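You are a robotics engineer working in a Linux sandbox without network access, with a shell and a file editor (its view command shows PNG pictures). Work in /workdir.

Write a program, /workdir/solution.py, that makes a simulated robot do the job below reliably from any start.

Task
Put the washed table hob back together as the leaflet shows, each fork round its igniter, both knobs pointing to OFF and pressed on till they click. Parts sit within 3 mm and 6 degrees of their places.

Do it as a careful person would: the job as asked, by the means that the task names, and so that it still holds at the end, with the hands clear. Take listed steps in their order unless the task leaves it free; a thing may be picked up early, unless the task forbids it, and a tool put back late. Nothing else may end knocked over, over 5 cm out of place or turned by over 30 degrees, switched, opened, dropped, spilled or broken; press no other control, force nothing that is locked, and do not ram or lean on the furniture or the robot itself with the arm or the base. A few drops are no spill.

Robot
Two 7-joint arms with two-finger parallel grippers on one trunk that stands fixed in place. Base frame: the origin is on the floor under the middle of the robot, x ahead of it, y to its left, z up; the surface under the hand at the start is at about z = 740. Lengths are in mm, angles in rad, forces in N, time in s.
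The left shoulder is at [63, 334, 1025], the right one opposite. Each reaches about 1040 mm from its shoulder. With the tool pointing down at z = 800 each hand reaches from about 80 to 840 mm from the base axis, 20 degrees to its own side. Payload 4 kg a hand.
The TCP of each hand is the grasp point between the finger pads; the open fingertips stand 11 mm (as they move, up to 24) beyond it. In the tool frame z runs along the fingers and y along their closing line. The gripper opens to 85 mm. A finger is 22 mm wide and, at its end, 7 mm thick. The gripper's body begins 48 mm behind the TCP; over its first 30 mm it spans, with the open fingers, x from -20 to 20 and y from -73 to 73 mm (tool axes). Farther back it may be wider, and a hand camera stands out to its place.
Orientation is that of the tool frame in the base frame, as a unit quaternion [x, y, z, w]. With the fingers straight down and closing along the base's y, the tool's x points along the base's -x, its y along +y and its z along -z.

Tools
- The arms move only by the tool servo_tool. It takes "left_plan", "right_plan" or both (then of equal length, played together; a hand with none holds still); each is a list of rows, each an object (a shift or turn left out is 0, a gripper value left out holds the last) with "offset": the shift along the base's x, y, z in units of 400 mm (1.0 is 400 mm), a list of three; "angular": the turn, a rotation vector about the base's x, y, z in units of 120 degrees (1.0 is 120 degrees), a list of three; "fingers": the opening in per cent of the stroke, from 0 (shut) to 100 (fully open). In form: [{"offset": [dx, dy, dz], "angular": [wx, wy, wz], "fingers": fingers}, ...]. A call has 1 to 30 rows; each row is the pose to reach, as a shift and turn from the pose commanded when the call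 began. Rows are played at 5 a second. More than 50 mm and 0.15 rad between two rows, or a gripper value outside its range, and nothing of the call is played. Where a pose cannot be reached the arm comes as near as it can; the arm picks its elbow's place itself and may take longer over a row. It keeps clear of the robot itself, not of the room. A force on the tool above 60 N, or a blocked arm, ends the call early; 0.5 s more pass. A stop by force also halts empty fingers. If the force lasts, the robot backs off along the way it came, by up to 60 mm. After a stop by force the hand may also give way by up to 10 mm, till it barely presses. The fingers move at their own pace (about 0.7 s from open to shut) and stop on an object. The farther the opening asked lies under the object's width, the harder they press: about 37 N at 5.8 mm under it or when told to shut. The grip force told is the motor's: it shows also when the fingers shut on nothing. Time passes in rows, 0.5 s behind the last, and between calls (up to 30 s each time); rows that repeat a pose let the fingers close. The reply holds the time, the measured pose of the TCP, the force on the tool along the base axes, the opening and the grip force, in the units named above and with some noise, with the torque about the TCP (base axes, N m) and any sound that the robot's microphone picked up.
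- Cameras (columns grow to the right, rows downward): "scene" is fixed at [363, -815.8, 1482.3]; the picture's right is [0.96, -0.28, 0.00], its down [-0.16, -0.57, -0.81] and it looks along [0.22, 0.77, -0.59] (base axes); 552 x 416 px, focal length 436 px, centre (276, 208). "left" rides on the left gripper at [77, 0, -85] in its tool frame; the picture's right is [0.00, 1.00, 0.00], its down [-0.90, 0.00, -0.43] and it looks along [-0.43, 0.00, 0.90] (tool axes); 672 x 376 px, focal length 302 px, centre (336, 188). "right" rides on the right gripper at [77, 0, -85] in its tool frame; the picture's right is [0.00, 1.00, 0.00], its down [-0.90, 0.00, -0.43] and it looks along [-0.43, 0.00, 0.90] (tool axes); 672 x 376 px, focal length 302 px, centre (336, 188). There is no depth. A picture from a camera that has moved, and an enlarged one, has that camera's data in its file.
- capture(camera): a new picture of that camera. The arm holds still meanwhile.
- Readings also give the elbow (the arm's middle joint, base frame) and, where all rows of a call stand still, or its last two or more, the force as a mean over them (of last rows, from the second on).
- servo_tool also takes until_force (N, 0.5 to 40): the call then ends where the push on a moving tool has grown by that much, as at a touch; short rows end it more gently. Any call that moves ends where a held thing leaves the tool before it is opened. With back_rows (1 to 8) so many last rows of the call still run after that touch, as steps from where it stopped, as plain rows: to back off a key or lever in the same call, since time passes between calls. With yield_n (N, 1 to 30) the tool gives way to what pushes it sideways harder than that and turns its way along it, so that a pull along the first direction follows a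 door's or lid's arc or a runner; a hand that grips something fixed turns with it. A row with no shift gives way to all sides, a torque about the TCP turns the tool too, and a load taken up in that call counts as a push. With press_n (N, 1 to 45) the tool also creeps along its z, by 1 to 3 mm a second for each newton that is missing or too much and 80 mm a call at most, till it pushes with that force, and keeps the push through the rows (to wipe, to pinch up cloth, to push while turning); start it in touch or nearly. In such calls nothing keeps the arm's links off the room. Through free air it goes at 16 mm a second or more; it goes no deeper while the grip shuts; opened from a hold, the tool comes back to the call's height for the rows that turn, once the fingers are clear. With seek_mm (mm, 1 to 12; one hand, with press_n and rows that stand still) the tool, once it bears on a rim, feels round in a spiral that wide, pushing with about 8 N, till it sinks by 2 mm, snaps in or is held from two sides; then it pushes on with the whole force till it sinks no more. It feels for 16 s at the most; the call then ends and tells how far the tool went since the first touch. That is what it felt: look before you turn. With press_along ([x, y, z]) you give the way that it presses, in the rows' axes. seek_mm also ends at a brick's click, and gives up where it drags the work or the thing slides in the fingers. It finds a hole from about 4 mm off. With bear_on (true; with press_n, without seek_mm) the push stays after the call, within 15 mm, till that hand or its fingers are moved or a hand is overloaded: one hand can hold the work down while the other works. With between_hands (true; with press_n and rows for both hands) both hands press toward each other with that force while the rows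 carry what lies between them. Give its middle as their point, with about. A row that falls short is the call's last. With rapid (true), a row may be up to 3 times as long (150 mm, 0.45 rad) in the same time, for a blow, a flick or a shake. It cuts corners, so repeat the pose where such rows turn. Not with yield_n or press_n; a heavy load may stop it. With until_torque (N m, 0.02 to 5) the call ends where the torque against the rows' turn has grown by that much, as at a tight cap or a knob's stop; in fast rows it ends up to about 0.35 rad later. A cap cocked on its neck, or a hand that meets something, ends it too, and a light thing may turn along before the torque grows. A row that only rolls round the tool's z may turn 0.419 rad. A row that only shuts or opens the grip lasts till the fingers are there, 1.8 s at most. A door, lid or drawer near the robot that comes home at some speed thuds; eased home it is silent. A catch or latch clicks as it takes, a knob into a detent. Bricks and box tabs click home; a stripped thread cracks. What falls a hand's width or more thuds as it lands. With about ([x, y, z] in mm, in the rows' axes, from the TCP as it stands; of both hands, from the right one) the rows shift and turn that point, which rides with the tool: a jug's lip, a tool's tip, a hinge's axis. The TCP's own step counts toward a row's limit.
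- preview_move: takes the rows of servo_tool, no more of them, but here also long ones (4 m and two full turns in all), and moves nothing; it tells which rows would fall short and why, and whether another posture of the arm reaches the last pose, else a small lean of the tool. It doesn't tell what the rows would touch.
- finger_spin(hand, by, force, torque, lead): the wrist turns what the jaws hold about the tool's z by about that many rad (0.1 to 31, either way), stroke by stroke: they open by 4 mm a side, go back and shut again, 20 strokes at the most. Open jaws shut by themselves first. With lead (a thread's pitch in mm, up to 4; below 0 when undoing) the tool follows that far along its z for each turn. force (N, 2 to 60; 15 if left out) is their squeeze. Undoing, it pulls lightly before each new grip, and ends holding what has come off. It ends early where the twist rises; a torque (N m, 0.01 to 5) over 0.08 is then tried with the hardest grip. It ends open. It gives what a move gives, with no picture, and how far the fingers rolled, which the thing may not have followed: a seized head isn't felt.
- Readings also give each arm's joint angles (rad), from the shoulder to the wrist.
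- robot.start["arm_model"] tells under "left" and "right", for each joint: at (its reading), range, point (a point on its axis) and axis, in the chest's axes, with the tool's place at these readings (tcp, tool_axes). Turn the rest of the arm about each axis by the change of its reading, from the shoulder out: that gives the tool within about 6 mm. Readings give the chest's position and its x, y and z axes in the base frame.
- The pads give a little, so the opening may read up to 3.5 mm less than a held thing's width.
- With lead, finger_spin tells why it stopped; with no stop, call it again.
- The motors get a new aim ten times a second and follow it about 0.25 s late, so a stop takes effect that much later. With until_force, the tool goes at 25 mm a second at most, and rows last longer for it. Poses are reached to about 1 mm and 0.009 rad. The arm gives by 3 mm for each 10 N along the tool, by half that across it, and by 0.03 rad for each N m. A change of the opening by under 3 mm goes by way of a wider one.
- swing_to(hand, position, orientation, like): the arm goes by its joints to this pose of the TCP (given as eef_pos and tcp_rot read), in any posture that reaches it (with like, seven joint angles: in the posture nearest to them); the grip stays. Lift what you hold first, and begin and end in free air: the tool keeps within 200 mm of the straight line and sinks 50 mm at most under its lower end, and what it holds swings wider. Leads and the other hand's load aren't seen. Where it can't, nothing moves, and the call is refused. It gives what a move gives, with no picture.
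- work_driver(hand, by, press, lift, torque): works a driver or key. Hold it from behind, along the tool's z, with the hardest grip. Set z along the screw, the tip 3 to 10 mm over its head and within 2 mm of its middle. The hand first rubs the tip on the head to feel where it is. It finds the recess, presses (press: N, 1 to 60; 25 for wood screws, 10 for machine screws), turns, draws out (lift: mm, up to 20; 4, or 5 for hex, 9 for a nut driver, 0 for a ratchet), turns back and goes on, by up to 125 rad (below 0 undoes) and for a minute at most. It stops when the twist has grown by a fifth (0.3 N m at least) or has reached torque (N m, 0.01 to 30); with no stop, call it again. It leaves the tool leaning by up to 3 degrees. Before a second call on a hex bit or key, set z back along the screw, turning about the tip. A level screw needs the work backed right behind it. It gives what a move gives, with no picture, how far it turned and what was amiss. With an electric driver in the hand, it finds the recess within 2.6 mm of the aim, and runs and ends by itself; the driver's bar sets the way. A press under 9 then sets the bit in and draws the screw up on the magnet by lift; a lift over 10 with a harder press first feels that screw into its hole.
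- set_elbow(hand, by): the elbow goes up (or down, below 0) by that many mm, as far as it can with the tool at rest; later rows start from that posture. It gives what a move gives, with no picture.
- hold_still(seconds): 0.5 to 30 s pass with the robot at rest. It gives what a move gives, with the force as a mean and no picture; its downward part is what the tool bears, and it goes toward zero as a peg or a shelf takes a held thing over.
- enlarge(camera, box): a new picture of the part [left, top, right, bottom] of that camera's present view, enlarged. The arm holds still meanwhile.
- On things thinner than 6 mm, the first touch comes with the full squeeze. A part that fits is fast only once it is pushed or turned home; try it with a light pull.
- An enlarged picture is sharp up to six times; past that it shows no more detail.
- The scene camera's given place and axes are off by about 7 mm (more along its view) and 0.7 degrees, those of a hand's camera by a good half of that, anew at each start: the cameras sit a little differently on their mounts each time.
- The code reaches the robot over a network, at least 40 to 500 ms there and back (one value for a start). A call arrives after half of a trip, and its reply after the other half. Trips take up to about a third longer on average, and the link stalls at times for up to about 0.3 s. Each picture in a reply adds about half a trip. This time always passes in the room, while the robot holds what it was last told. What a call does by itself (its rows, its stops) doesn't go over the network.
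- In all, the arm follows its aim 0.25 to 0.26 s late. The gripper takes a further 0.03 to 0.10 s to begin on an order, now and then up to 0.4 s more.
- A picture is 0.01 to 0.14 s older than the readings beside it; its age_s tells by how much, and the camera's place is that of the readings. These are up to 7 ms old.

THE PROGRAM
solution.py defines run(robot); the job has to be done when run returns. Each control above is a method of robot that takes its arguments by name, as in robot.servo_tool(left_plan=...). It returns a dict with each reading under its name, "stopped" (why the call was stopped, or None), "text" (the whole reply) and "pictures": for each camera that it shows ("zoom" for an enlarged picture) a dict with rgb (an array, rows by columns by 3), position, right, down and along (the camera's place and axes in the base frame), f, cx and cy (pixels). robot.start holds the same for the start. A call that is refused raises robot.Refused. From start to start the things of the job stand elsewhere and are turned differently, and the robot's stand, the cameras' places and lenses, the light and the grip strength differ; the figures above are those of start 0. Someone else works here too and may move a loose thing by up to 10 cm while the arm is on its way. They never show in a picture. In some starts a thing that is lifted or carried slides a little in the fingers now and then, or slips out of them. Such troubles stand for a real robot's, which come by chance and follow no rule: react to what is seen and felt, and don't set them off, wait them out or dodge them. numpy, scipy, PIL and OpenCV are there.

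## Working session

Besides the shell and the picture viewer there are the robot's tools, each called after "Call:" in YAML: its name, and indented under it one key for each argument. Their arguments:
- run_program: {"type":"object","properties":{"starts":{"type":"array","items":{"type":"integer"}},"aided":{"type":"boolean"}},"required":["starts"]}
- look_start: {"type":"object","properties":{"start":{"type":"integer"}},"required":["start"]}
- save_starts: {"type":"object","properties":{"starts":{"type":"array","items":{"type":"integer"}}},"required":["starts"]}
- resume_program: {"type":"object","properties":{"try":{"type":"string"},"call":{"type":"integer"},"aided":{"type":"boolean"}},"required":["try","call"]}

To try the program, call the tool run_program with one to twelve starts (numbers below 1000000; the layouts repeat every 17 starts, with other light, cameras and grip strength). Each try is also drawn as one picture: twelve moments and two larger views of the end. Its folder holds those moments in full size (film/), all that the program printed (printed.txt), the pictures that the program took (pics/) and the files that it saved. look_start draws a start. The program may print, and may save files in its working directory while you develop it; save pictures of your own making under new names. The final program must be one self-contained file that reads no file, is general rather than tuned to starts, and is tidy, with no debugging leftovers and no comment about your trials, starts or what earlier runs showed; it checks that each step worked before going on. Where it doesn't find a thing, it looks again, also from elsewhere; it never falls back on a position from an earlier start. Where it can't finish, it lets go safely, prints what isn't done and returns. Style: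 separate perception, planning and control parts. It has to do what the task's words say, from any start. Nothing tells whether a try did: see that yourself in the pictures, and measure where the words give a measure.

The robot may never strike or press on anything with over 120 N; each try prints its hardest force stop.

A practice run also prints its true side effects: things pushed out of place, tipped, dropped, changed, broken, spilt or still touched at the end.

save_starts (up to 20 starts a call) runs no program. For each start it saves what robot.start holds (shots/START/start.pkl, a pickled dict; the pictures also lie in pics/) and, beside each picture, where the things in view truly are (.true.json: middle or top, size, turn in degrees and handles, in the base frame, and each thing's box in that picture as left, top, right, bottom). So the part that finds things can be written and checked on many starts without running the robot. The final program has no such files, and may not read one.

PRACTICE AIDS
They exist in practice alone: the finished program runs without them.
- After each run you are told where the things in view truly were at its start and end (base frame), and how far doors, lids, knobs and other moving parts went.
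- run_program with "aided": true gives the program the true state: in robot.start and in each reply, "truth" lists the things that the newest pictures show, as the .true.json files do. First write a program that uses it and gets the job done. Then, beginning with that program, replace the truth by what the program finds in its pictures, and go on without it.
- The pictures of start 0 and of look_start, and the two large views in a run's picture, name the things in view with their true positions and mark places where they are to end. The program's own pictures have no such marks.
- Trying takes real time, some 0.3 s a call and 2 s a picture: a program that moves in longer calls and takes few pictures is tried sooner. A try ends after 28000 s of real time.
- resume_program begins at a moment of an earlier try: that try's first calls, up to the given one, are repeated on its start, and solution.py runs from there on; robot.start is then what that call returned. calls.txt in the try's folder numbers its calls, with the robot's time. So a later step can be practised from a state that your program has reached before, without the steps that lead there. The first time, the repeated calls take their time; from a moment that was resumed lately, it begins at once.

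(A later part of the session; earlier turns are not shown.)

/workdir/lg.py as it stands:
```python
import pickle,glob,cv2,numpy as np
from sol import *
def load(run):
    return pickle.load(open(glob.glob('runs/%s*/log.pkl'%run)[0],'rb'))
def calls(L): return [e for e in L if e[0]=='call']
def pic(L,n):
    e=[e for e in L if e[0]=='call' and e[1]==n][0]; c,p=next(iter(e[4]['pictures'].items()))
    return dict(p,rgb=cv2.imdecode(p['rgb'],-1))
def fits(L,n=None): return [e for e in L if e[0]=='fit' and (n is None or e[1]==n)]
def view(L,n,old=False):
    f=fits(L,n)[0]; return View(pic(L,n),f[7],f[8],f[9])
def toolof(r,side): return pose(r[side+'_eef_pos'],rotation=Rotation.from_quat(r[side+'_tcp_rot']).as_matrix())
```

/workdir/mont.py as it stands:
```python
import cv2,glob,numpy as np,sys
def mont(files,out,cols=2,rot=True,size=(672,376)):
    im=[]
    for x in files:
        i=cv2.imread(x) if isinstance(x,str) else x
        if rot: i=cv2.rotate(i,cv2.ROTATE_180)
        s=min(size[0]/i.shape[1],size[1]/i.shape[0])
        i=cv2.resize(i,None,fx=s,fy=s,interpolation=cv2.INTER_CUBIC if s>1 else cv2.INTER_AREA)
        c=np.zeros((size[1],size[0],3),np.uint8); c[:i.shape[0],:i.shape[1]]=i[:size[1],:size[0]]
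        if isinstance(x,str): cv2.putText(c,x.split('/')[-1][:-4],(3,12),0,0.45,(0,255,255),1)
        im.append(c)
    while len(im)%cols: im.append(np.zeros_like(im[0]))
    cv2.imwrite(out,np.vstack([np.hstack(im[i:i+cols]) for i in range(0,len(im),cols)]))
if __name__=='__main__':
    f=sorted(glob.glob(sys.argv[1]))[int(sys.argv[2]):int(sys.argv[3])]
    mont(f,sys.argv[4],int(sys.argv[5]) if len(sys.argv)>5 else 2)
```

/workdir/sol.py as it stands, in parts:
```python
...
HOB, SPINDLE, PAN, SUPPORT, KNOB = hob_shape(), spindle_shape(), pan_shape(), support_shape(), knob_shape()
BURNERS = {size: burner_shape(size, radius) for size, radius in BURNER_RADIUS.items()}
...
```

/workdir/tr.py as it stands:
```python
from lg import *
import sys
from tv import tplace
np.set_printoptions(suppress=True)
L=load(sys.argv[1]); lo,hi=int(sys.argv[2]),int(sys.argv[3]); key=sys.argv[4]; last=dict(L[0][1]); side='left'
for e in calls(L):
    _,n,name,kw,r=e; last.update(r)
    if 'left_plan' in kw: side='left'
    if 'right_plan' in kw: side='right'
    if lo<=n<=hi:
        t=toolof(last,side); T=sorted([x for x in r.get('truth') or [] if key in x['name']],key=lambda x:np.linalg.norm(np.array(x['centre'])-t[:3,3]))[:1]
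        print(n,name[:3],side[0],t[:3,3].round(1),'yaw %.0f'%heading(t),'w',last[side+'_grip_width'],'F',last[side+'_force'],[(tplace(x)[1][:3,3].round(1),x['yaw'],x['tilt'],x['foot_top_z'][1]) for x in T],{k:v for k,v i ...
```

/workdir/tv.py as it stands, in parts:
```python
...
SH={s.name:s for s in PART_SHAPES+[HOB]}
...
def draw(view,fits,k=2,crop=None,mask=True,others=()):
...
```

Call:
run_program:
  starts: [1,12,3,6]
  aided: true

```text
start 1: the program ran to its end; ended at 583 s after 322 calls; force stops 0; side effects: none; picture: runs/020_start1/film.png
truly, at the start (base frame, mm): table hob middle [718.0, 31.0, 780.0], turned 82.0 degrees; drip pan middle [520.0, 468.0, 745.0], turned -14.0 degrees; large burner head middle [392.0, 264.0, 751.0], turned 153.0 degrees; large flame ring middle [571.0, 320.0, 745.0], turned -117.0 degrees; large flame cover middle [397.0, 166.0, 747.0], turned -98.0 degrees; pan support middle [755.0, 436.0, 770.0], turned -48.0 degrees; drip pan middle [473.0, -303.0, 745.0], turned -109.0 degrees; small burner head middle [479.0, -145.0, 751.0], turned 25.0 degrees; small flame ring middle [373.0, -6.0, 745.0], turned -74.0 degrees; small flame cover middle [434.0, 80.0, 747.0], turned 42.0 degrees; pan support middle [805.0, -372.0, 770.0], turned 116.0 degrees; hob knob middle [513.0, 171.0, 754.0], turned 106.0 degrees; hob knob middle [462.0, -2.0, 754.0], turned 172.0 degrees
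truly, at the end (base frame, mm): table hob middle [718.0, 31.0, 780.0], turned 82.0 degrees; drip pan middle [716.0, 136.0, 795.0], turned -40.0 degrees; large burner head middle [690.0, -67.0, 808.0], turned 82.0 degrees; large flame ring middle [685.0, -67.0, 821.0], turned -143.0 degrees; large flame cover middle [684.0, -66.0, 828.0], turned -162.0 degrees; pan support middle [717.0, 135.0, 820.0], turned -98.0 degrees; drip pan middle [685.0, -65.0, 795.0], turned -42.0 degrees; small burner head middle [724.0, 133.0, 808.0], turned 82.0 degrees; small flame ring middle [716.0, 134.0, 821.0], turned -48.0 degrees; small flame cover middle [717.0, 134.0, 828.0], turned 48.0 degrees; pan support middle [684.0, -67.0, 820.0], turned 81.0 degrees; hob knob middle [813.0, -23.0, 806.0], turned 82.0 degrees; hob knob middle [825.0, 56.0, 806.0], turned 82.0 degrees
#42 drip pan: it cannot be made out in the fingers
#50    search drip pan (582.1 -259.6 740.0 h-0.0 t0.0)
#86 drip pan: it cannot be made out in the fingers
#88 drip pan: stopped in row 5 (left hand): the held thing left the tool; the commanded pose is now the measured one
#95    search drip pan (722.1 147.8 794.0 h-13.1 t4.8)
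#211 pan support: stopped in row 13 (right hand): the held thing left the tool; the commanded pose is now the measured one
#218    search pan support (627.2 -161.7 775.2 h85.3 t23.6)
#244 pan support: it cannot be made out in the fingers
#255    search pan support (489.7 340.1 740.0 h-0.1 t0.0)
#322 The hob is put together.
#322 robot 583s real 752s

start 12: the program ran to its end; ended at 827 s after 446 calls; force stops 0; side effects: none; picture: runs/020_start12/film.png
truly, at the start (base frame, mm): table hob middle [713.0, 65.0, 780.0], turned -84.0 degrees; drip pan middle [448.0, 525.0, 745.0], turned 17.0 degrees; large burner head middle [393.0, 295.0, 751.0], turned -120.0 degrees; large flame ring middle [374.0, 179.0, 745.0], turned 171.0 degrees; large flame cover middle [403.0, 50.0, 747.0], turned 121.0 degrees; pan support middle [756.0, 420.0, 770.0], turned 10.0 degrees; drip pan middle [467.0, -318.0, 745.0], turned -150.0 degrees; small burner head middle [488.0, -66.0, 751.0], turned 76.0 degrees; small flame ring middle [332.0, -66.0, 745.0], turned -101.0 degrees; small flame cover middle [481.0, 230.0, 747.0], turned 83.0 degrees; pan support middle [723.0, -308.0, 770.0], turned 111.0 degrees; hob knob middle [501.0, 327.0, 754.0], turned -81.0 degrees; hob knob middle [406.0, -148.0, 754.0], turned -52.0 degrees
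truly, at the end (base frame, mm): table hob middle [713.0, 65.0, 780.0], turned -84.0 degrees; drip pan middle [704.0, 149.0, 806.0], turned -29.0 degrees; large burner head middle [713.0, 167.0, 810.0], turned -85.0 degrees; large flame ring middle [716.0, 166.0, 824.0], turned -146.0 degrees; large flame cover middle [715.0, 165.0, 830.0], turned 146.0 degrees; pan support middle [575.0, 340.0, 785.0], turned -121.0 degrees; drip pan middle [743.0, -36.0, 795.0], turned -126.0 degrees; small burner head middle [733.0, -36.0, 808.0], turned -84.0 degrees; small flame cover middle [742.0, -35.0, 828.0], turned 15.0 degrees; pan support middle [723.0, -308.0, 770.0], turned 111.0 degrees; hob knob middle [487.0, 325.0, 754.0], turned -84.0 degrees; hob knob middle [406.0, -148.0, 754.0], turned -52.0 degrees
#50    => inspect drip pan False
#54    search drip pan (718.6 166.0 792.1 h1.5 t2.3)
#65 drip pan: it cannot be made out in the fingers
#74    search drip pan (514.8 486.1 740.0 h0.0 t0.0)
#90 drip pan: it cannot be made out in the fingers
#98    search drip pan (524.5 470.1 740.0 h0.0 t0.0)
#109 drip pan: it cannot be made out in the fingers
#117    search drip pan (515.5 490.9 740.0 h-0.0 t0.0)
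#144 drip pan: it cannot be made out in the fingers
#152    search drip pan (516.4 -229.7 740.0 h0.0 t0.0)
#168 drip pan: it cannot be made out in the fingers
#177    search drip pan (527.5 -249.5 740.0 h-0.0 t0.0)
#280    search small flame cover (481.6 229.6 740.0 h-0.0 t0.0)
#305 pan support: it has slid too far in the fingers
#314    search pan support (603.3 440.8 740.0 h2.8 t0.0)
#322 pan support: it has slid too far in the fingers
#332    search pan support (603.7 439.5 740.0 h2.2 t0.0)
#340 pan support: stopped in row 21 (left hand): the held thing left the tool; the commanded pose is now the measured one
#349    search pan support (749.7 286.2 773.8 h46.0 t23.1)
#359 pan support: it has slid too far in the fingers
#367    search pan support (600.3 440.1 740.0 h0.5 t0.0)
#376 pan support: the arm does not reach its pose
#388    search pan support (562.2 439.9 740.0 h90.4 t0.0)
#397 pan support: the fingers are 12.0 mm apart instead of 6.6
#402 pan support: the arm does not reach its pose
#407    search pan support (562.4 548.4 740.0 h87.2 t0.0)
#417 pan support: the arm does not reach its pose
#422 pan support: the arm does not reach its pose
#432    search pan support (580.5 336.6 808.5 h-0.3 t14.8)
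#439 pan support: the fingers are 0.2 mm apart instead of 6.6
#445    search pan support (580.2 336.2 807.9 h89.9 t14.9)
#445 Stopped: the pan support could not be seated.
#446 Not done: pan support, pan support, hob knob, hob knob
#446 robot 827s real 1009s

start 3: the program ran to its end; ended at 460 s after 223 calls; force stops 0; side effects: none; picture: runs/020_start3/film.png
truly, at the start (base frame, mm): table hob middle [702.0, 163.0, 780.0], turned -88.0 degrees; drip pan middle [497.0, 605.0, 745.0], turned 104.0 degrees; large burner head middle [420.0, 450.0, 751.0], turned 118.0 degrees; large flame ring middle [347.0, 246.0, 745.0], turned 158.0 degrees; large flame cover middle [443.0, 103.0, 747.0], turned 110.0 degrees; pan support middle [776.0, 566.0, 770.0], turned -22.0 degrees; drip pan middle [496.0, -313.0, 745.0], turned 102.0 degrees; small burner head middle [391.0, -44.0, 751.0], turned 62.0 degrees; small flame ring middle [513.0, 9.0, 745.0], turned 62.0 degrees; small flame cover middle [489.0, 303.0, 747.0], turned 101.0 degrees; pan support middle [858.0, -200.0, 770.0], turned -172.0 degrees; hob knob middle [605.0, 408.0, 754.0], turned 85.0 degrees; hob knob middle [484.0, -96.0, 754.0], turned -135.0 degrees
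truly, at the end (base frame, mm): table hob middle [702.0, 163.0, 780.0], turned -88.0 degrees; drip pan middle [718.0, 266.0, 795.0], turned 61.0 degrees; large burner head middle [711.0, 266.0, 808.0], turned -89.0 degrees; large flame ring middle [716.0, 266.0, 821.0], turned 167.0 degrees; large flame cover middle [716.0, 265.0, 828.0], turned 126.0 degrees; pan support middle [717.0, 266.0, 820.0], turned -88.0 degrees; drip pan middle [723.0, 61.0, 795.0], turned 122.0 degrees; small burner head middle [714.0, 61.0, 808.0], turned -89.0 degrees; small flame cover middle [723.0, 62.0, 828.0], turned 164.0 degrees; pan support middle [722.0, 63.0, 820.0], turned -178.0 degrees; hob knob middle [601.0, 120.0, 806.0], turned -88.0 degrees; hob knob middle [598.0, 200.0, 806.0], turned -88.0 degrees
#35    search pan support (776.0 565.7 740.0 h23.3 t0.0)
#223 The hob is put together.
#223 robot 460s real 544s

start 6: the program ran to its end; ended at 531 s after 295 calls; force stops 0; side effects: none; picture: runs/020_start6/film.png
truly, at the start (base frame, mm): table hob middle [634.0, 94.0, 780.0], turned -94.0 degrees; drip pan middle [518.0, 514.0, 745.0], turned -91.0 degrees; large burner head middle [353.0, 367.0, 751.0], turned -125.0 degrees; large flame ring middle [388.0, 200.0, 745.0], turned -59.0 degrees; large flame cover middle [287.0, 83.0, 747.0], turned -169.0 degrees; pan support middle [702.0, 434.0, 770.0], turned 90.0 degrees; drip pan middle [380.0, -194.0, 745.0], turned 92.0 degrees; small burner head middle [439.0, 4.0, 751.0], turned 169.0 degrees; small flame ring middle [389.0, 115.0, 745.0], turned -1.0 degrees; small flame cover middle [346.0, -44.0, 747.0], turned -88.0 degrees; pan support middle [833.0, -260.0,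 770.0], turned -77.0 degrees; hob knob middle [439.0, 355.0, 754.0], turned 81.0 degrees; hob knob middle [593.0, -212.0, 754.0], turned -5.0 degrees
truly, at the end (base frame, mm): table hob middle [634.0, 94.0, 780.0], turned -94.0 degrees; drip pan middle [658.0, 195.0, 795.0], turned -125.0 degrees; large burner head middle [653.0, 195.0, 808.0], turned -94.0 degrees; large flame ring middle [659.0, 196.0, 821.0], turned -64.0 degrees; large flame cover middle [659.0, 196.0, 828.0], turned -142.0 degrees; pan support middle [659.0, 195.0, 820.0], turned -4.0 degrees; drip pan middle [646.0, -7.0, 795.0], turned 76.0 degrees; small burner head middle [637.0, -8.0, 808.0], turned -93.0 degrees; small flame cover middle [645.0, -9.0, 828.0], turned -92.0 degrees; pan support middle [646.0, -8.0, 820.0], turned -4.0 degrees; hob knob middle [529.0, 61.0, 806.0], turned -94.0 degrees; hob knob middle [534.0, 141.0, 806.0], turned -94.0 degrees
#70 drip pan: it does not go into its place
#79    search drip pan (406.8 -185.3 740.0 h0.0 t0.0)
#120 large burner head: it does not go into its place
#128    search large burner head (541.2 380.1 740.0 h162.5 t0.0)
#179 small flame ring: the fingers are 0.0 mm apart instead of 46.0
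#183    search small flame ring (362.3 40.6 740.0 h15.9 t0.0)
#295 The hob is put together.
#295 robot 531s real 682s
```

```bash
cd /workdir && sed -n 1,42p runs/020_start1/dev.txt | cut -c1-170; echo; sed -n 1,30p runs/020_start12/dev.txt | cut -c1-170
```

```text
51s calib right [-1.6  2.6  5.2] [-0.43  0.22 -0.08] (700.5 34.1 740.0 h171.4 t0.0)
74s calib left [ 0.3  2.2 -2.1] [-0.02 -0.34 -0.23] (700.1 34.1 740.0 h171.6 t0.0)
   #36 confirm    locate   drip pan          q1.33 c0.86 d[-0.2 -0.2 0.0] r[0.0 0.0 0.0] (472.9 -303.1 740.0 h0.0 t0.0)
80s drip pan left last=True cost 0.1 lean -0 from az-51 d723 tw21 to az-26 d710 tw18
   #40 took w2.8 F[0.0, -0.1, -0.9]
   #42 watch      fit_held drip pan          q0.38 c0.82 d[24.3 -5.8 3.1] r[1.0 23.6 -1.6] (709.0 -68.7 824.7 h96.9 t17.8)
!! drip pan: it cannot be made out in the fingers
   #46 lower short 0.8 off [0.6 0. ] F[0.7, 0.7, 0.5]
!!    search drip pan (582.1 -259.6 740.0 h-0.0 t0.0)
      misfit  [91.08 16.67  0.    0.  ]
   #53 confirm    locate   drip pan          q1.20 c0.83 d[-0.3 -0.4 0.0] r[0.0 0.0 0.0] (581.8 -260.0 740.0 h0.0 t0.0)
114s drip pan right last=True cost 0.1 lean -0 from az16 d501 tw14 to az30 d641 tw22
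   #57 took w4.3 F[0.5, -0.7, -0.7]
   #59 watch      fit_held drip pan          q0.90 c0.78 d[-1.2 0.1 -0.7] r[0.2 0.7 0.1] (684.3 -67.5 832.1 h141.5 t0.7)
   #59 sight_base locate   large burner      q0.97 c0.51 d[-0.0 -0.1 0.0] r[0.0 0.0 -0.0] (685.2 -67.0 790.0 h171.6 t0.0)
   #61 lower short 0.6 off [-0.2  0.3] F[0.6, -0.3, 0.9]
   #62 watch      fit_held drip pan          q0.84 c0.78 d[0.0 -0.0 -0.0] r[-0.0 -0.1 -0.0] (685.1 -66.6 790.5 h141.5 t0.2)
      misfit  [0.18 0.22 0.14 0.  ]
   #65 inspect    locate   drip pan          q1.02 c0.78 d[0.1 -0.1 0.0] r[0.0 0.0 -0.0] (685.2 -66.6 790.0 h141.5 t0.0)
   #65 inspect    refine   drip pan          q1.01 c0.78 d[-0.1 0.1 0.1] r[0.1 0.1 0.0] (685.1 -66.5 790.1 h141.5 t0.1)
      misfit inspect [0.12 0.   0.   0.  ]
      misfit inspect [0.18 0.04 0.06 0.  ]
   => inspect drip pan True
   #69 confirm    locate   drip pan          q1.30 c0.85 d[0.1 -0.6 0.0] r[0.0 0.0 -0.0] (519.9 468.4 740.0 h0.0 t0.0)
138s drip pan left last=True cost 0.2 lean -0 from az26 d448 tw19 to az-10 d654 tw16
   #73 took w2.8 F[0.0, 0.5, -1.3]
   #75 watch      fit_held drip pan          q0.73 c0.80 d[1.7 -1.2 4.9] r[1.7 -0.2 -0.2] (716.9 132.6 828.4 h96.6 t1.5)
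   #75 sight_base locate   small burner      q0.98 c0.56 d[-0.3 -0.5 0.0] r[0.0 0.0 -0.0] (714.7 134.5 790.0 h171.6 t0.0)
   #77 lower short -2.7 off [-0.6 -0.9] F[0.7, -0.1, 0.9]
   #78 watch      fit_held drip pan          q0.58 c0.82 d[-1.7 7.5 5.0] r[-0.2 1.0 0.7] (712.9 124.9 788.7 h96.3 t1.4)
      misfit  [4.21 0.41 0.89 0.  ]
   #81 lower short -2.4 off [-1.2 -0.6] F[-0.2, 0.1, 2.0]
   #82 watch      fit_held drip pan          q0.60 c0.83 d[-5.1 7.8 6.6] r[-0.4 -1.6 -1.2] (709.3 123.2 788.2 h96.2 t1.9)
      misfit  [5.21 0.62 1.17 0.  ]
   #85 lower short -3.5 off [-0.5 -1. ] F[0.3, -0.1, -0.1]
   #86 watch      fit_held drip pan          q0.55 c0.86 d[0.3 6.8 1.4] r[0.4 0.3 0.2] (715.2 127.4 790.4 h96.3 t0.3)
!! drip pan: it cannot be made out in the fingers
     call 88 {} stopped: stopped in row 5 (left hand): the held thing left the tool; the commanded pose is now the measured one heard: None
!! drip pan: stopped in row 5 (left hand): the held thing left the tool; the commanded pose is now the measured one
!!    search drip pan (722.1 147.8 794.0 h-13.1 t4.8)
      misfit  [6.22 1.35 2.92 0.  ]
   #97 confirm    locate   drip pan          q1.43 c0.83 d[-0.0 0.0 0.5] r[0.7 -0.7 1.2] (722.1 147.8 794.5 h-11.9 t3.8)

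48s calib right [-0.7 -1.3  0.3] [-0.11  0.37 -0.11] (730.5 66.6 740.0 h6.3 t0.0)
73s calib left [ 2.6  2.1 -2.9] [0.27 0.24 0.23] (730.7 66.6 740.0 h6.5 t0.0)
   #34 confirm    locate   drip pan          q1.16 c0.85 d[0.0 0.9 0.0] r[0.0 0.0 0.0] (447.7 524.3 740.0 h-0.0 t0.0)
77s drip pan left last=True cost 0.2 lean -0 from az16 d425 tw-1 to az-21 d670 tw-2
   #38 took w4.4 F[-0.3, 0.0, -0.8]
   #40 watch      fit_held drip pan          q0.66 c0.77 d[-0.6 2.1 3.0] r[-0.6 0.0 -0.0] (717.7 167.0 828.2 h-113.5 t0.6)
   #40 sight_base locate   large burner      q0.90 c0.47 d[-0.3 0.3 0.0] r[0.0 0.0 -0.0] (718.9 168.3 790.0 h6.5 t0.0)
   #42 lower short -2.1 off [-0.7  0. ] F[-0.5, 0.5, -0.8]
   #43 watch      fit_held drip pan          q0.88 c0.79 d[-1.7 -2.5 -1.1] r[-0.7 0.4 -0.3] (717.3 170.3 790.4 h-113.5 t0.9)
      misfit  [1.08 0.19 0.46 0.  ]
   #46 lower short -0.0 off [-0.8 -0.2] F[-0.5, 0.5, -0.2]
   #47 watch      fit_held drip pan          q0.61 c0.78 d[0.5 -0.6 -2.2] r[-0.0 -1.6 0.3] (718.2 167.3 791.9 h-112.7 t1.4)
      misfit  [0.59 0.71 0.88 0.  ]
   #50 inspect    locate   drip pan          q0.63 c0.69 d[0.0 7.0 0.0] r[0.0 0.0 0.0] (718.3 173.9 790.0 h-112.8 t0.0)
   #50 inspect    refine   drip pan          q0.97 c0.81 d[-0.3 -5.2 1.8] r[1.7 -0.5 -0.0] (718.0 168.7 791.8 h-112.8 t1.7)
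      misfit inspect [2.43 0.   0.   0.  ]
      misfit inspect [0.5  0.61 1.06 0.  ]
!!    => inspect drip pan False
!!    search drip pan (718.6 166.0 792.1 h1.5 t2.3)
      misfit  [0.9  0.71 1.38 0.  ]
   #56 confirm    locate   drip pan          q1.22 c0.83 d[-0.5 0.6 0.1] r[0.1 0.0 0.2] (718.1 166.6 792.2 h1.7 t2.4)
122s drip pan left last=True cost 0.1 lean -1 from az-21 d663 tw-7 to az-21 d670 tw-2
   #60 took w2.7 F[-0.3, -0.3, -0.7]
   #62 watch      fit_held drip pan          q0.57 c0.73 d[2.7 11.4 2.4] r[-1.2 0.7 -0.5] (716.3 160.4 821.9 h-113.3 t2.0)
   #62 sight_base locate   large burner      q0.69 c0.59 d[-0.2 -0.6 0.0] r[0.0 0.0 -0.0] (718.9 167.5 790.0 h6.5 t0.0)
   #64 lower short -2.7 off [-1.1 -0.7] F[-0.8, -0.8, 0.9]
   #65 watch      fit_held drip pan          q0.36 c0.71 d[-10.8 0.4 10.6] r[-2.2 -9.3 0.2] (710.3 177.1 778.5 h-107.6 t7.7)
!! drip pan: it cannot be made out in the fingers
   #69 lower short -6.3 off [-0.2 -0.2] F[0.3, -0.3, -0.2]
!!    search drip pan (514.8 486.1 740.0 h0.0 t0.0)
```

```bash
cd /workdir && cat > sf.py <<'E'
from lg import *
from tv import draw,SH
import mont,sys
SH.update({s.name:s for s in [*BURNERS.values(),SPINDLE]})
ims=[]
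for a in sys.argv[2:]:
    run,n,*o=a.split(':'); L=load(run); n=int(n); v=view(L,n); F=[f for f in fits(L,n) if f[2]!='refine']
    ims.append(draw(v,[(SH[f[3]],f[4 if 'e' in o else 5]) for f in F] if 'n' not in o else [],3 if 'w' not in o else 2,crop=25 if 'w' not in o else None,mask='w' in o))
mont.mont(ims,'v/a.png',int(sys.argv[1]),True,(640,520))
E
python3 sf.py 3 020_start1:42:e 020_start1:59:e 020_start1:75:e 020_start1:78 020_start12:40:e 020_start12:47; python3 tr.py 020_start1 36 46 pan | cut -c1-220;  python3 tr.py 020_start1 72 80 pan | cut -c1-220
```

```text
36 ser l [468.  445.6 766.7] yaw 15 w 12.6 F [0.3, -0.1, 0.2] [(array([448., 525., 740.]), 17.0, 0, 750.0)] {'until_force': 3.5} R 7 (left hand): the force on the tool changed by as much 
37 ser l [468.1 445.6 766.8] yaw 15 w 5.1 F [0.2, 1.0, 0.1] [(array([446., 524., 740.]), 19.0, 0, 751.0)] {}  
38 ser l [469.7 441.  791.5] yaw 15 w 4.4 F [-0.3, 0.0, -0.8] [(array([447., 523., 763.]), 19.0, 1, 778.0)] {}  
39 ser l [683.9  87.9 856.7] yaw -24 w 4.4 F [-0.5, -0.5, -0.8] [(array([717., 166., 827.]), -20.0, 2, 843.0)] {}  
40 cap l [683.9  87.9 856.7] yaw -24 w 4.4 F [-0.5, -0.5, -0.8] [(array([717., 166., 827.]), -20.0, 2, 844.0)] {}  
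41 ser l [684.8  87.1 832.8] yaw -24 w 4.4 F [0.4, 0.3, -1.4] [(array([718., 166., 804.]), -20.0, 2, 820.0)] {}  
42 ser l [684.3  88.8 815.5] yaw -24 w 4.4 F [-0.5, 0.5, -0.8] [(array([718., 168., 790.]), -20.0, 1, 802.0)] {'until_force': 4}  
43 cap l [684.3  88.8 815.5] yaw -24 w 4.4 F [-0.5, 0.5, -0.8] [(array([718., 168., 790.]), -20.0, 1, 802.0)] {}  
44 ser l [684.3  89.2 830.1] yaw -24 w 4.4 F [0.1, -0.9, -1.0] [(array([718., 168., 800.]), -20.0, 2, 817.0)] {}  
45 ser l [685.6  86.3 829.5] yaw -24 w 4.4 F [0.6, 0.6, -0.8] [(array([719., 165., 802.]), -20.0, 1, 816.0)] {}  
46 ser l [685.5  86.3 814. ] yaw -23 w 4.1 F [-0.5, 0.5, -0.2] [(array([718., 166., 790.]), -20.0, 2, 807.0)] {'until_force': 4} R 11 (left hand): the force on the tool changed by as muc 
72 ser l [541.7 394.9 811.7] yaw 15 w 7.9 F [-0.6, 0.2, 0.2] [(array([515., 486., 740.]), 25.0, 0, 750.0)] {}  
73 ser l [488.6 470.5 970.9] yaw 18 w 85.3 F [0.4, 0.5, -0.3] [(array([515., 486., 740.]), 25.0, 0, 750.0)] {}  
74 cap l [488.6 470.5 970.9] yaw 18 w 85.3 F [0.4, 0.5, -0.3] [(array([515., 486., 740.]), 25.0, 0, 750.0)] {}  
75 ser l [515.  407.1 814.8] yaw 0 w 12.2 F [0.0, -0.9, -0.1] [(array([515., 486., 740.]), 25.0, 0, 750.0)] {}  
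76 cap l [515.  407.1 814.8] yaw 0 w 12.2 F [0.0, -0.9, -0.1] [(array([515., 486., 740.]), 25.0, 0, 750.0)] {}  
77 ser l [513.8 401.2 781.1] yaw 0 w 12.2 F [-0.5, -0.6, -1.2] [(array([515., 486., 740.]), 25.0, 0, 750.0)] {}  
78 ser l [514.9 397.6 780.3] yaw -0 w 12.2 F [-0.2, 0.4, 0.2] [(array([515., 486., 740.]), 25.0, 0, 750.0)] {}  
79 ser l [515.4 403.1 766.4] yaw -0 w 11.6 F [0.1, 0.0, 0.9] [(array([515., 486., 740.]), 25.0, 0, 750.0)] {'until_force': 3.5} R 7 (left hand): the force on the tool changed by as much 
80 ser l [515.4 403.2 766.5] yaw -0 w 5.2 F [0.3, 0.5, 1.0] [(array([515., 484., 740.]), 25.0, 0, 751.0)] {}  Traceback (most recent call last):
  File "/workdir/sf.py", line 7, in <module>
    run,n,*o=a.split(':'); L=load(run); n=int(n); v=view(L,n); F=[f for f in fits(L,n) if f[2]!='refine']
                                                    ~~~~^^^^^
  File "/workdir/lg.py", line 11, in view
    f=fits(L,n)[0]; return View(pic(L,n),f[7],f[8],f[9])
      ~~~~~~~~~^^^
IndexError: list index out of range
```

View /workdir/v/a.png

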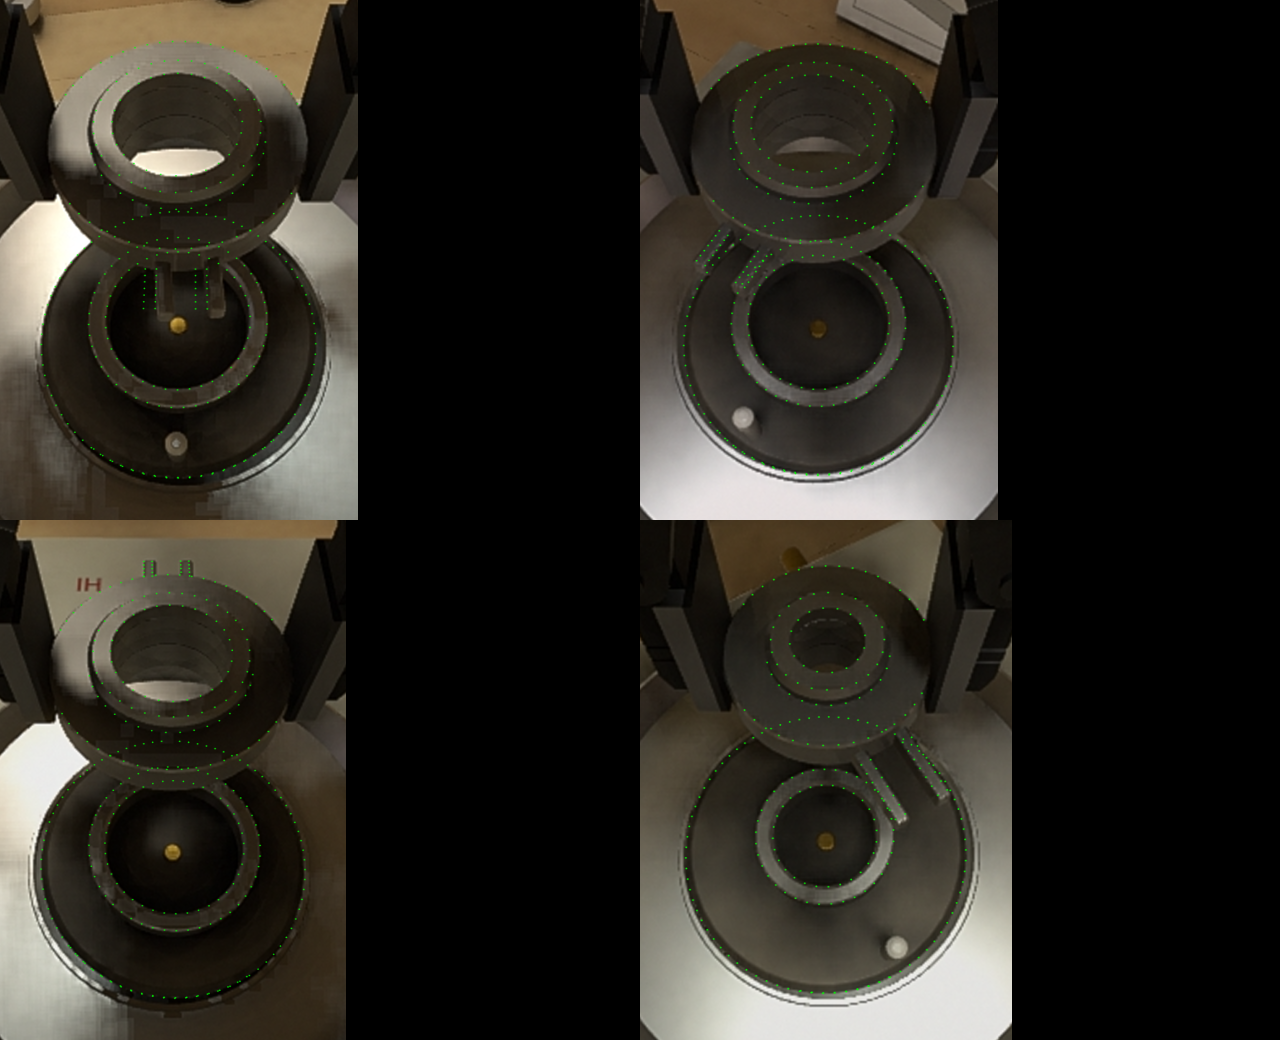

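```bash
cd /workdir && sed -i "s#glob.glob('runs/%s\*/log.pkl'%run)\[0\]#sorted(glob.glob('runs/%s*/log.pkl'%run),key=len)[0]#" lg.py && python3 sf.py 3 020_start1:42:e 020_start1:59:e 020_start1:75:e 020_start1:78 020_start12:40:e 020_start12:47; python3 tr.py 020_start1 39 42 pan | cut -c1-160;  python3 tr.py 020_start1 72 78 pan | cut -c1-160
```

```text
39 ser l [ 513.4 -232.9  766.9] yaw -30 w 3.7 F [-0.7, -0.1, -0.1] [(array([ 474., -303.,  740.]), -109.0, 0, 751.0)] {}  
40 ser l [ 516.6 -229.2  790.2] yaw -30 w 2.8 F [0.0, -0.1, -0.9] [(array([ 475., -303.,  763.]), -109.0, 1, 776.0)] {}  
41 ser l [697.6  17.3 855.4] yaw -8 w 2.8 F [1.5, -0.3, -0.7] [(array([686., -66., 800.]), -87.0, 11, 843.0)] {}  
42 cap l [697.6  17.3 855.4] yaw -8 w 2.8 F [1.5, -0.3, -0.7] [(array([686., -66., 800.]), -87.0, 11, 844.0)] {}  
72 ser l [462.1 525.8 767. ] yaw 45 w 3.4 F [0.4, 0.7, 0.5] [(array([521., 471., 740.]), -12.0, 0, 751.0)] {}  
73 ser l [459.3 530.3 789.4] yaw 45 w 2.8 F [0.0, 0.5, -1.3] [(array([521., 472., 761.]), -12.0, 1, 776.0)] {}  
74 ser l [705.2 220.1 857.6] yaw 7 w 2.8 F [-0.2, 0.1, -0.7] [(array([718., 136., 825.]), -50.0, 2, 845.0)] {}  
75 cap l [705.2 220.1 857.6] yaw 7 w 2.8 F [-0.2, 0.1, -0.7] [(array([718., 136., 825.]), -50.0, 2, 845.0)] {}  
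76 ser l [702.2 222.8 832.7] yaw 6 w 2.8 F [0.0, 0.3, -0.7] [(array([715., 138., 806.]), -50.0, 1, 820.0)] {}  
77 ser l [702.8 222.  814.2] yaw 6 w 2.8 F [0.7, -0.1, 0.9] [(array([715., 137., 789.]), -50.0, 2, 807.0)] {'until_force': 4}  
78 cap l [702.8 222.  814.2] yaw 6 w 2.8 F [0.7, -0.1, 0.9] [(array([715., 137., 789.]), -50.0, 2, 807.0)] {}  
```

View /workdir/v/a.png

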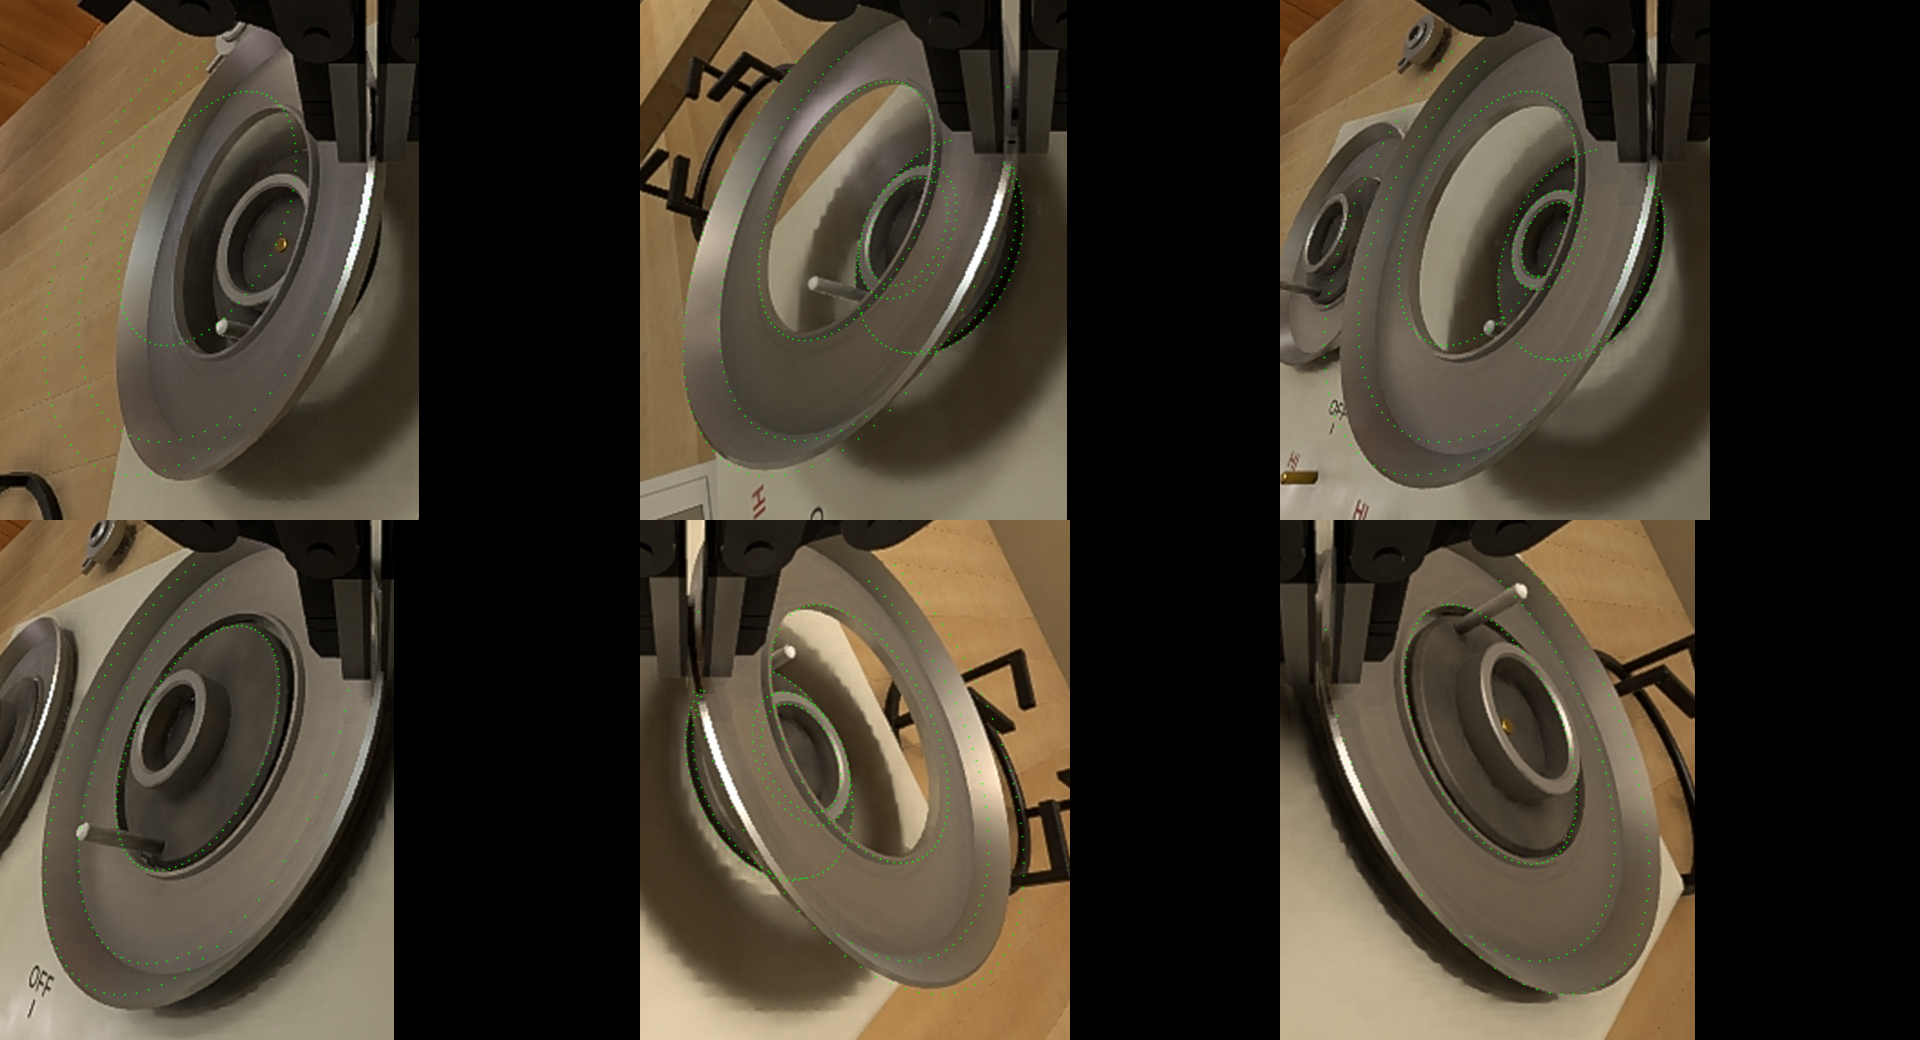

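```bash
cd /workdir && cat dims.py && python3 - <<'E'
from lg import *
from tv import *
L=load('020_start1'); ims=[]
v=view(L,62); f=fits(L,62)[0]
ims.append(draw(v,[(PAN,f[5])],5,crop=8,mask=False))
v=view(L,53); f=fits(L,53)[0]
ims.append(draw(v,[(PAN,f[5])],5,crop=8,mask=False))
mont.mont(ims,'v/a.png',2,True,(900,1000))
E
```

```text
from tv import *
import scipy.sparse as sp
def groups(s):
    e=s.edges; n=np.c_[e[:,4],-e[:,3],0*e[:,0]]
    p=e[:,:3].copy()
    if s.kind=='hob':
        rd=e[:,6]>=ROUND
        sp_=rd&(e[:,0]<-100); b=rd&~sp_
        p[b,1]-=np.sign(p[b,1])*102; p[sp_,0]+=120; p[sp_,1]-=np.sign(p[sp_,1])*40
    d=(n*p).sum(1); n*=np.where(d<0,-1,1)[:,None]
    keys=[(int(a),round(abs(b),1),round(c,1)) for a,b,c in zip(e[:,6],d,e[:,2])]
    return keys,n
def joint(obs,places,corr,reaches=(3,2,2,2,1.5,1.5),dimsig=1.0,ncam=1,verbose=True):
    """obs: (view,cam index,object key,shape); places: dict"""
    G={}; info={}
    for v,ci,k,s in obs:
        if s.name not in info:
            keys,n=groups(s)
            for kk in keys: G.setdefault((s.name,)+kk,len(G))
            info[s.name]=(np.array([G[(s.name,)+kk] for kk in keys]),n)
    dims=np.zeros((len(G),2)); O={k:i for i,k in enumerate(places)}
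    N=6*len(corr)+3*len(O)+2*len(G); o0=6*len(corr); g0=o0+3*len(O)
    for reach in reaches:
        H=np.zeros((N,N)); b=np.zeros(N); ev=np.zeros((len(G),3))
        for v,ci,k,s in obs:
            v.correct(corr[ci]); X=places[k]; gi,n=info[s.name]
            P=transform(X,s.edges[:,:3]); keep=~hidden_by(s,X,P,v.eye)
            nw=n@X[:3,:3].T; P=P+nw*dims[gi,:1]+dims[gi,1:]*(0,0,1)
            px=v.project(P); keep&=v.shows(px)
            if keep.sum()<10: continue
            P,px,nw,g=P[keep],px[keep],nw[keep],gi[keep]
            al=v.project(P+0.1*s.edges[keep,3:6]@X[:3,:3].T)-px; nr=al[:,::-1]*(1,-1)/np.linalg.norm(al,axis=1,keepdims=True)
            zoom=v.focal/302
            d,w=v.nearest_edges(Outline(P,px,nr,s.edges[keep,6]==STRIPE,1),reach*zoom**.5)
            np.add.at(ev,g,np.c_[w*np.exp(-d*d/2/zoom),w*0+1,w*0])
            w=w/(1+(d/(reach*zoom**.5/2))**2)**2/zoom
            D=lambda m:((v.project(P+1e-3*m)-px)*nr).sum(1)*1e3
            J=np.zeros((len(P),N)); A=v.camera[:3,:3]
            for i in range(3):
                J[:,6*ci+i]=-D(A[:,i]); J[:,6*ci+3+i]=-D(np.cross(A[:,i],P-v.eye))*np.pi/180
            j=o0+3*O[k]; J[:,j]=D(np.eye(3)[0]); J[:,j+1]=D(np.eye(3)[1]); J[:,j+2]=D(np.cross((0,0,1),P-X[:3,3]))*np.pi/180 if s.period else 0
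            J[np.arange(len(P)),g0+2*g]=D(nw); J[np.arange(len(P)),g0+2*g+1]=D(np.eye(3)[2])
            H+=J.T*w@J; b+=J.T*w@d
        pr=np.r_[np.full(g0,1e-2),np.full(N-g0,1/dimsig**2)]
        b[g0:]-=dims.ravel()/dimsig**2
        x=np.linalg.solve(H+np.diag(pr),b)
        for ci in range(len(corr)): corr[ci]=corr[ci]@nudged(np.eye(4),x[6*ci:6*ci+6])
        for k,i in O.items(): places[k]=nudged(places[k],np.r_[x[o0+3*i:o0+3*i+2],0,0,0,x[o0+3*i+2]])
        dims+=x[g0:].reshape(-1,2)
    if verbose:
        for k,i in G.items(): print(k,'-> r %.2f z %.2f'%(k[2]+dims[i,0],k[3]+dims[i,1]),'ev %.2f n %d'%(ev[i,0]/max(ev[i,1],1),ev[i,1]))
    for c in corr: print('cam',c[:3,3].round(2),Rotation.from_matrix(c[:3,:3]).as_rotvec(degrees=True).round(3))
    return places,corr
if __name__=='__main__':
    D,T=pickle.load(open('data/geo6.pkl','rb'))
    c=np.load('data/c6.npy'); corr=pose(c[3:6],rotation=Rotation.from_rotvec(c[:3]).as_matrix().T)
    print(corr[:3,3],Rotation.from_matrix(corr[:3,:3]).as_rotvec(degrees=True))
    T=list(T.values()) if isinstance(T,dict) else T
    obs=[];places={};tr={}
    for d in D:
        n=d[0] if d[0] in SH else 'table hob'
        v=mk(d[1],85,corr)
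        s,p=min([tplace(t) for t in T if t['name']==n],key=lambda a:np.linalg.norm(v.project(a[1][:3,3])-(336,188)))
        tr[n]=p
        if n not in places:
            if s.kind=='ring': p=swivel(v,s,p)
            places[n]=refine(v,s,p,reaches=(6,4,3,3,2)).place if s.kind!='hob' else p
        obs.append((v,0,n,s))
    places,corr=joint(obs,places,[corr],reaches=(4,3,3,2,2,2,1.5,1.5),dimsig=0.5)
    for n in places: print(n,(places[n]-tr[n])[:2,3].round(2),round(wrap(heading(places[n])-heading(tr[n])),1))
```

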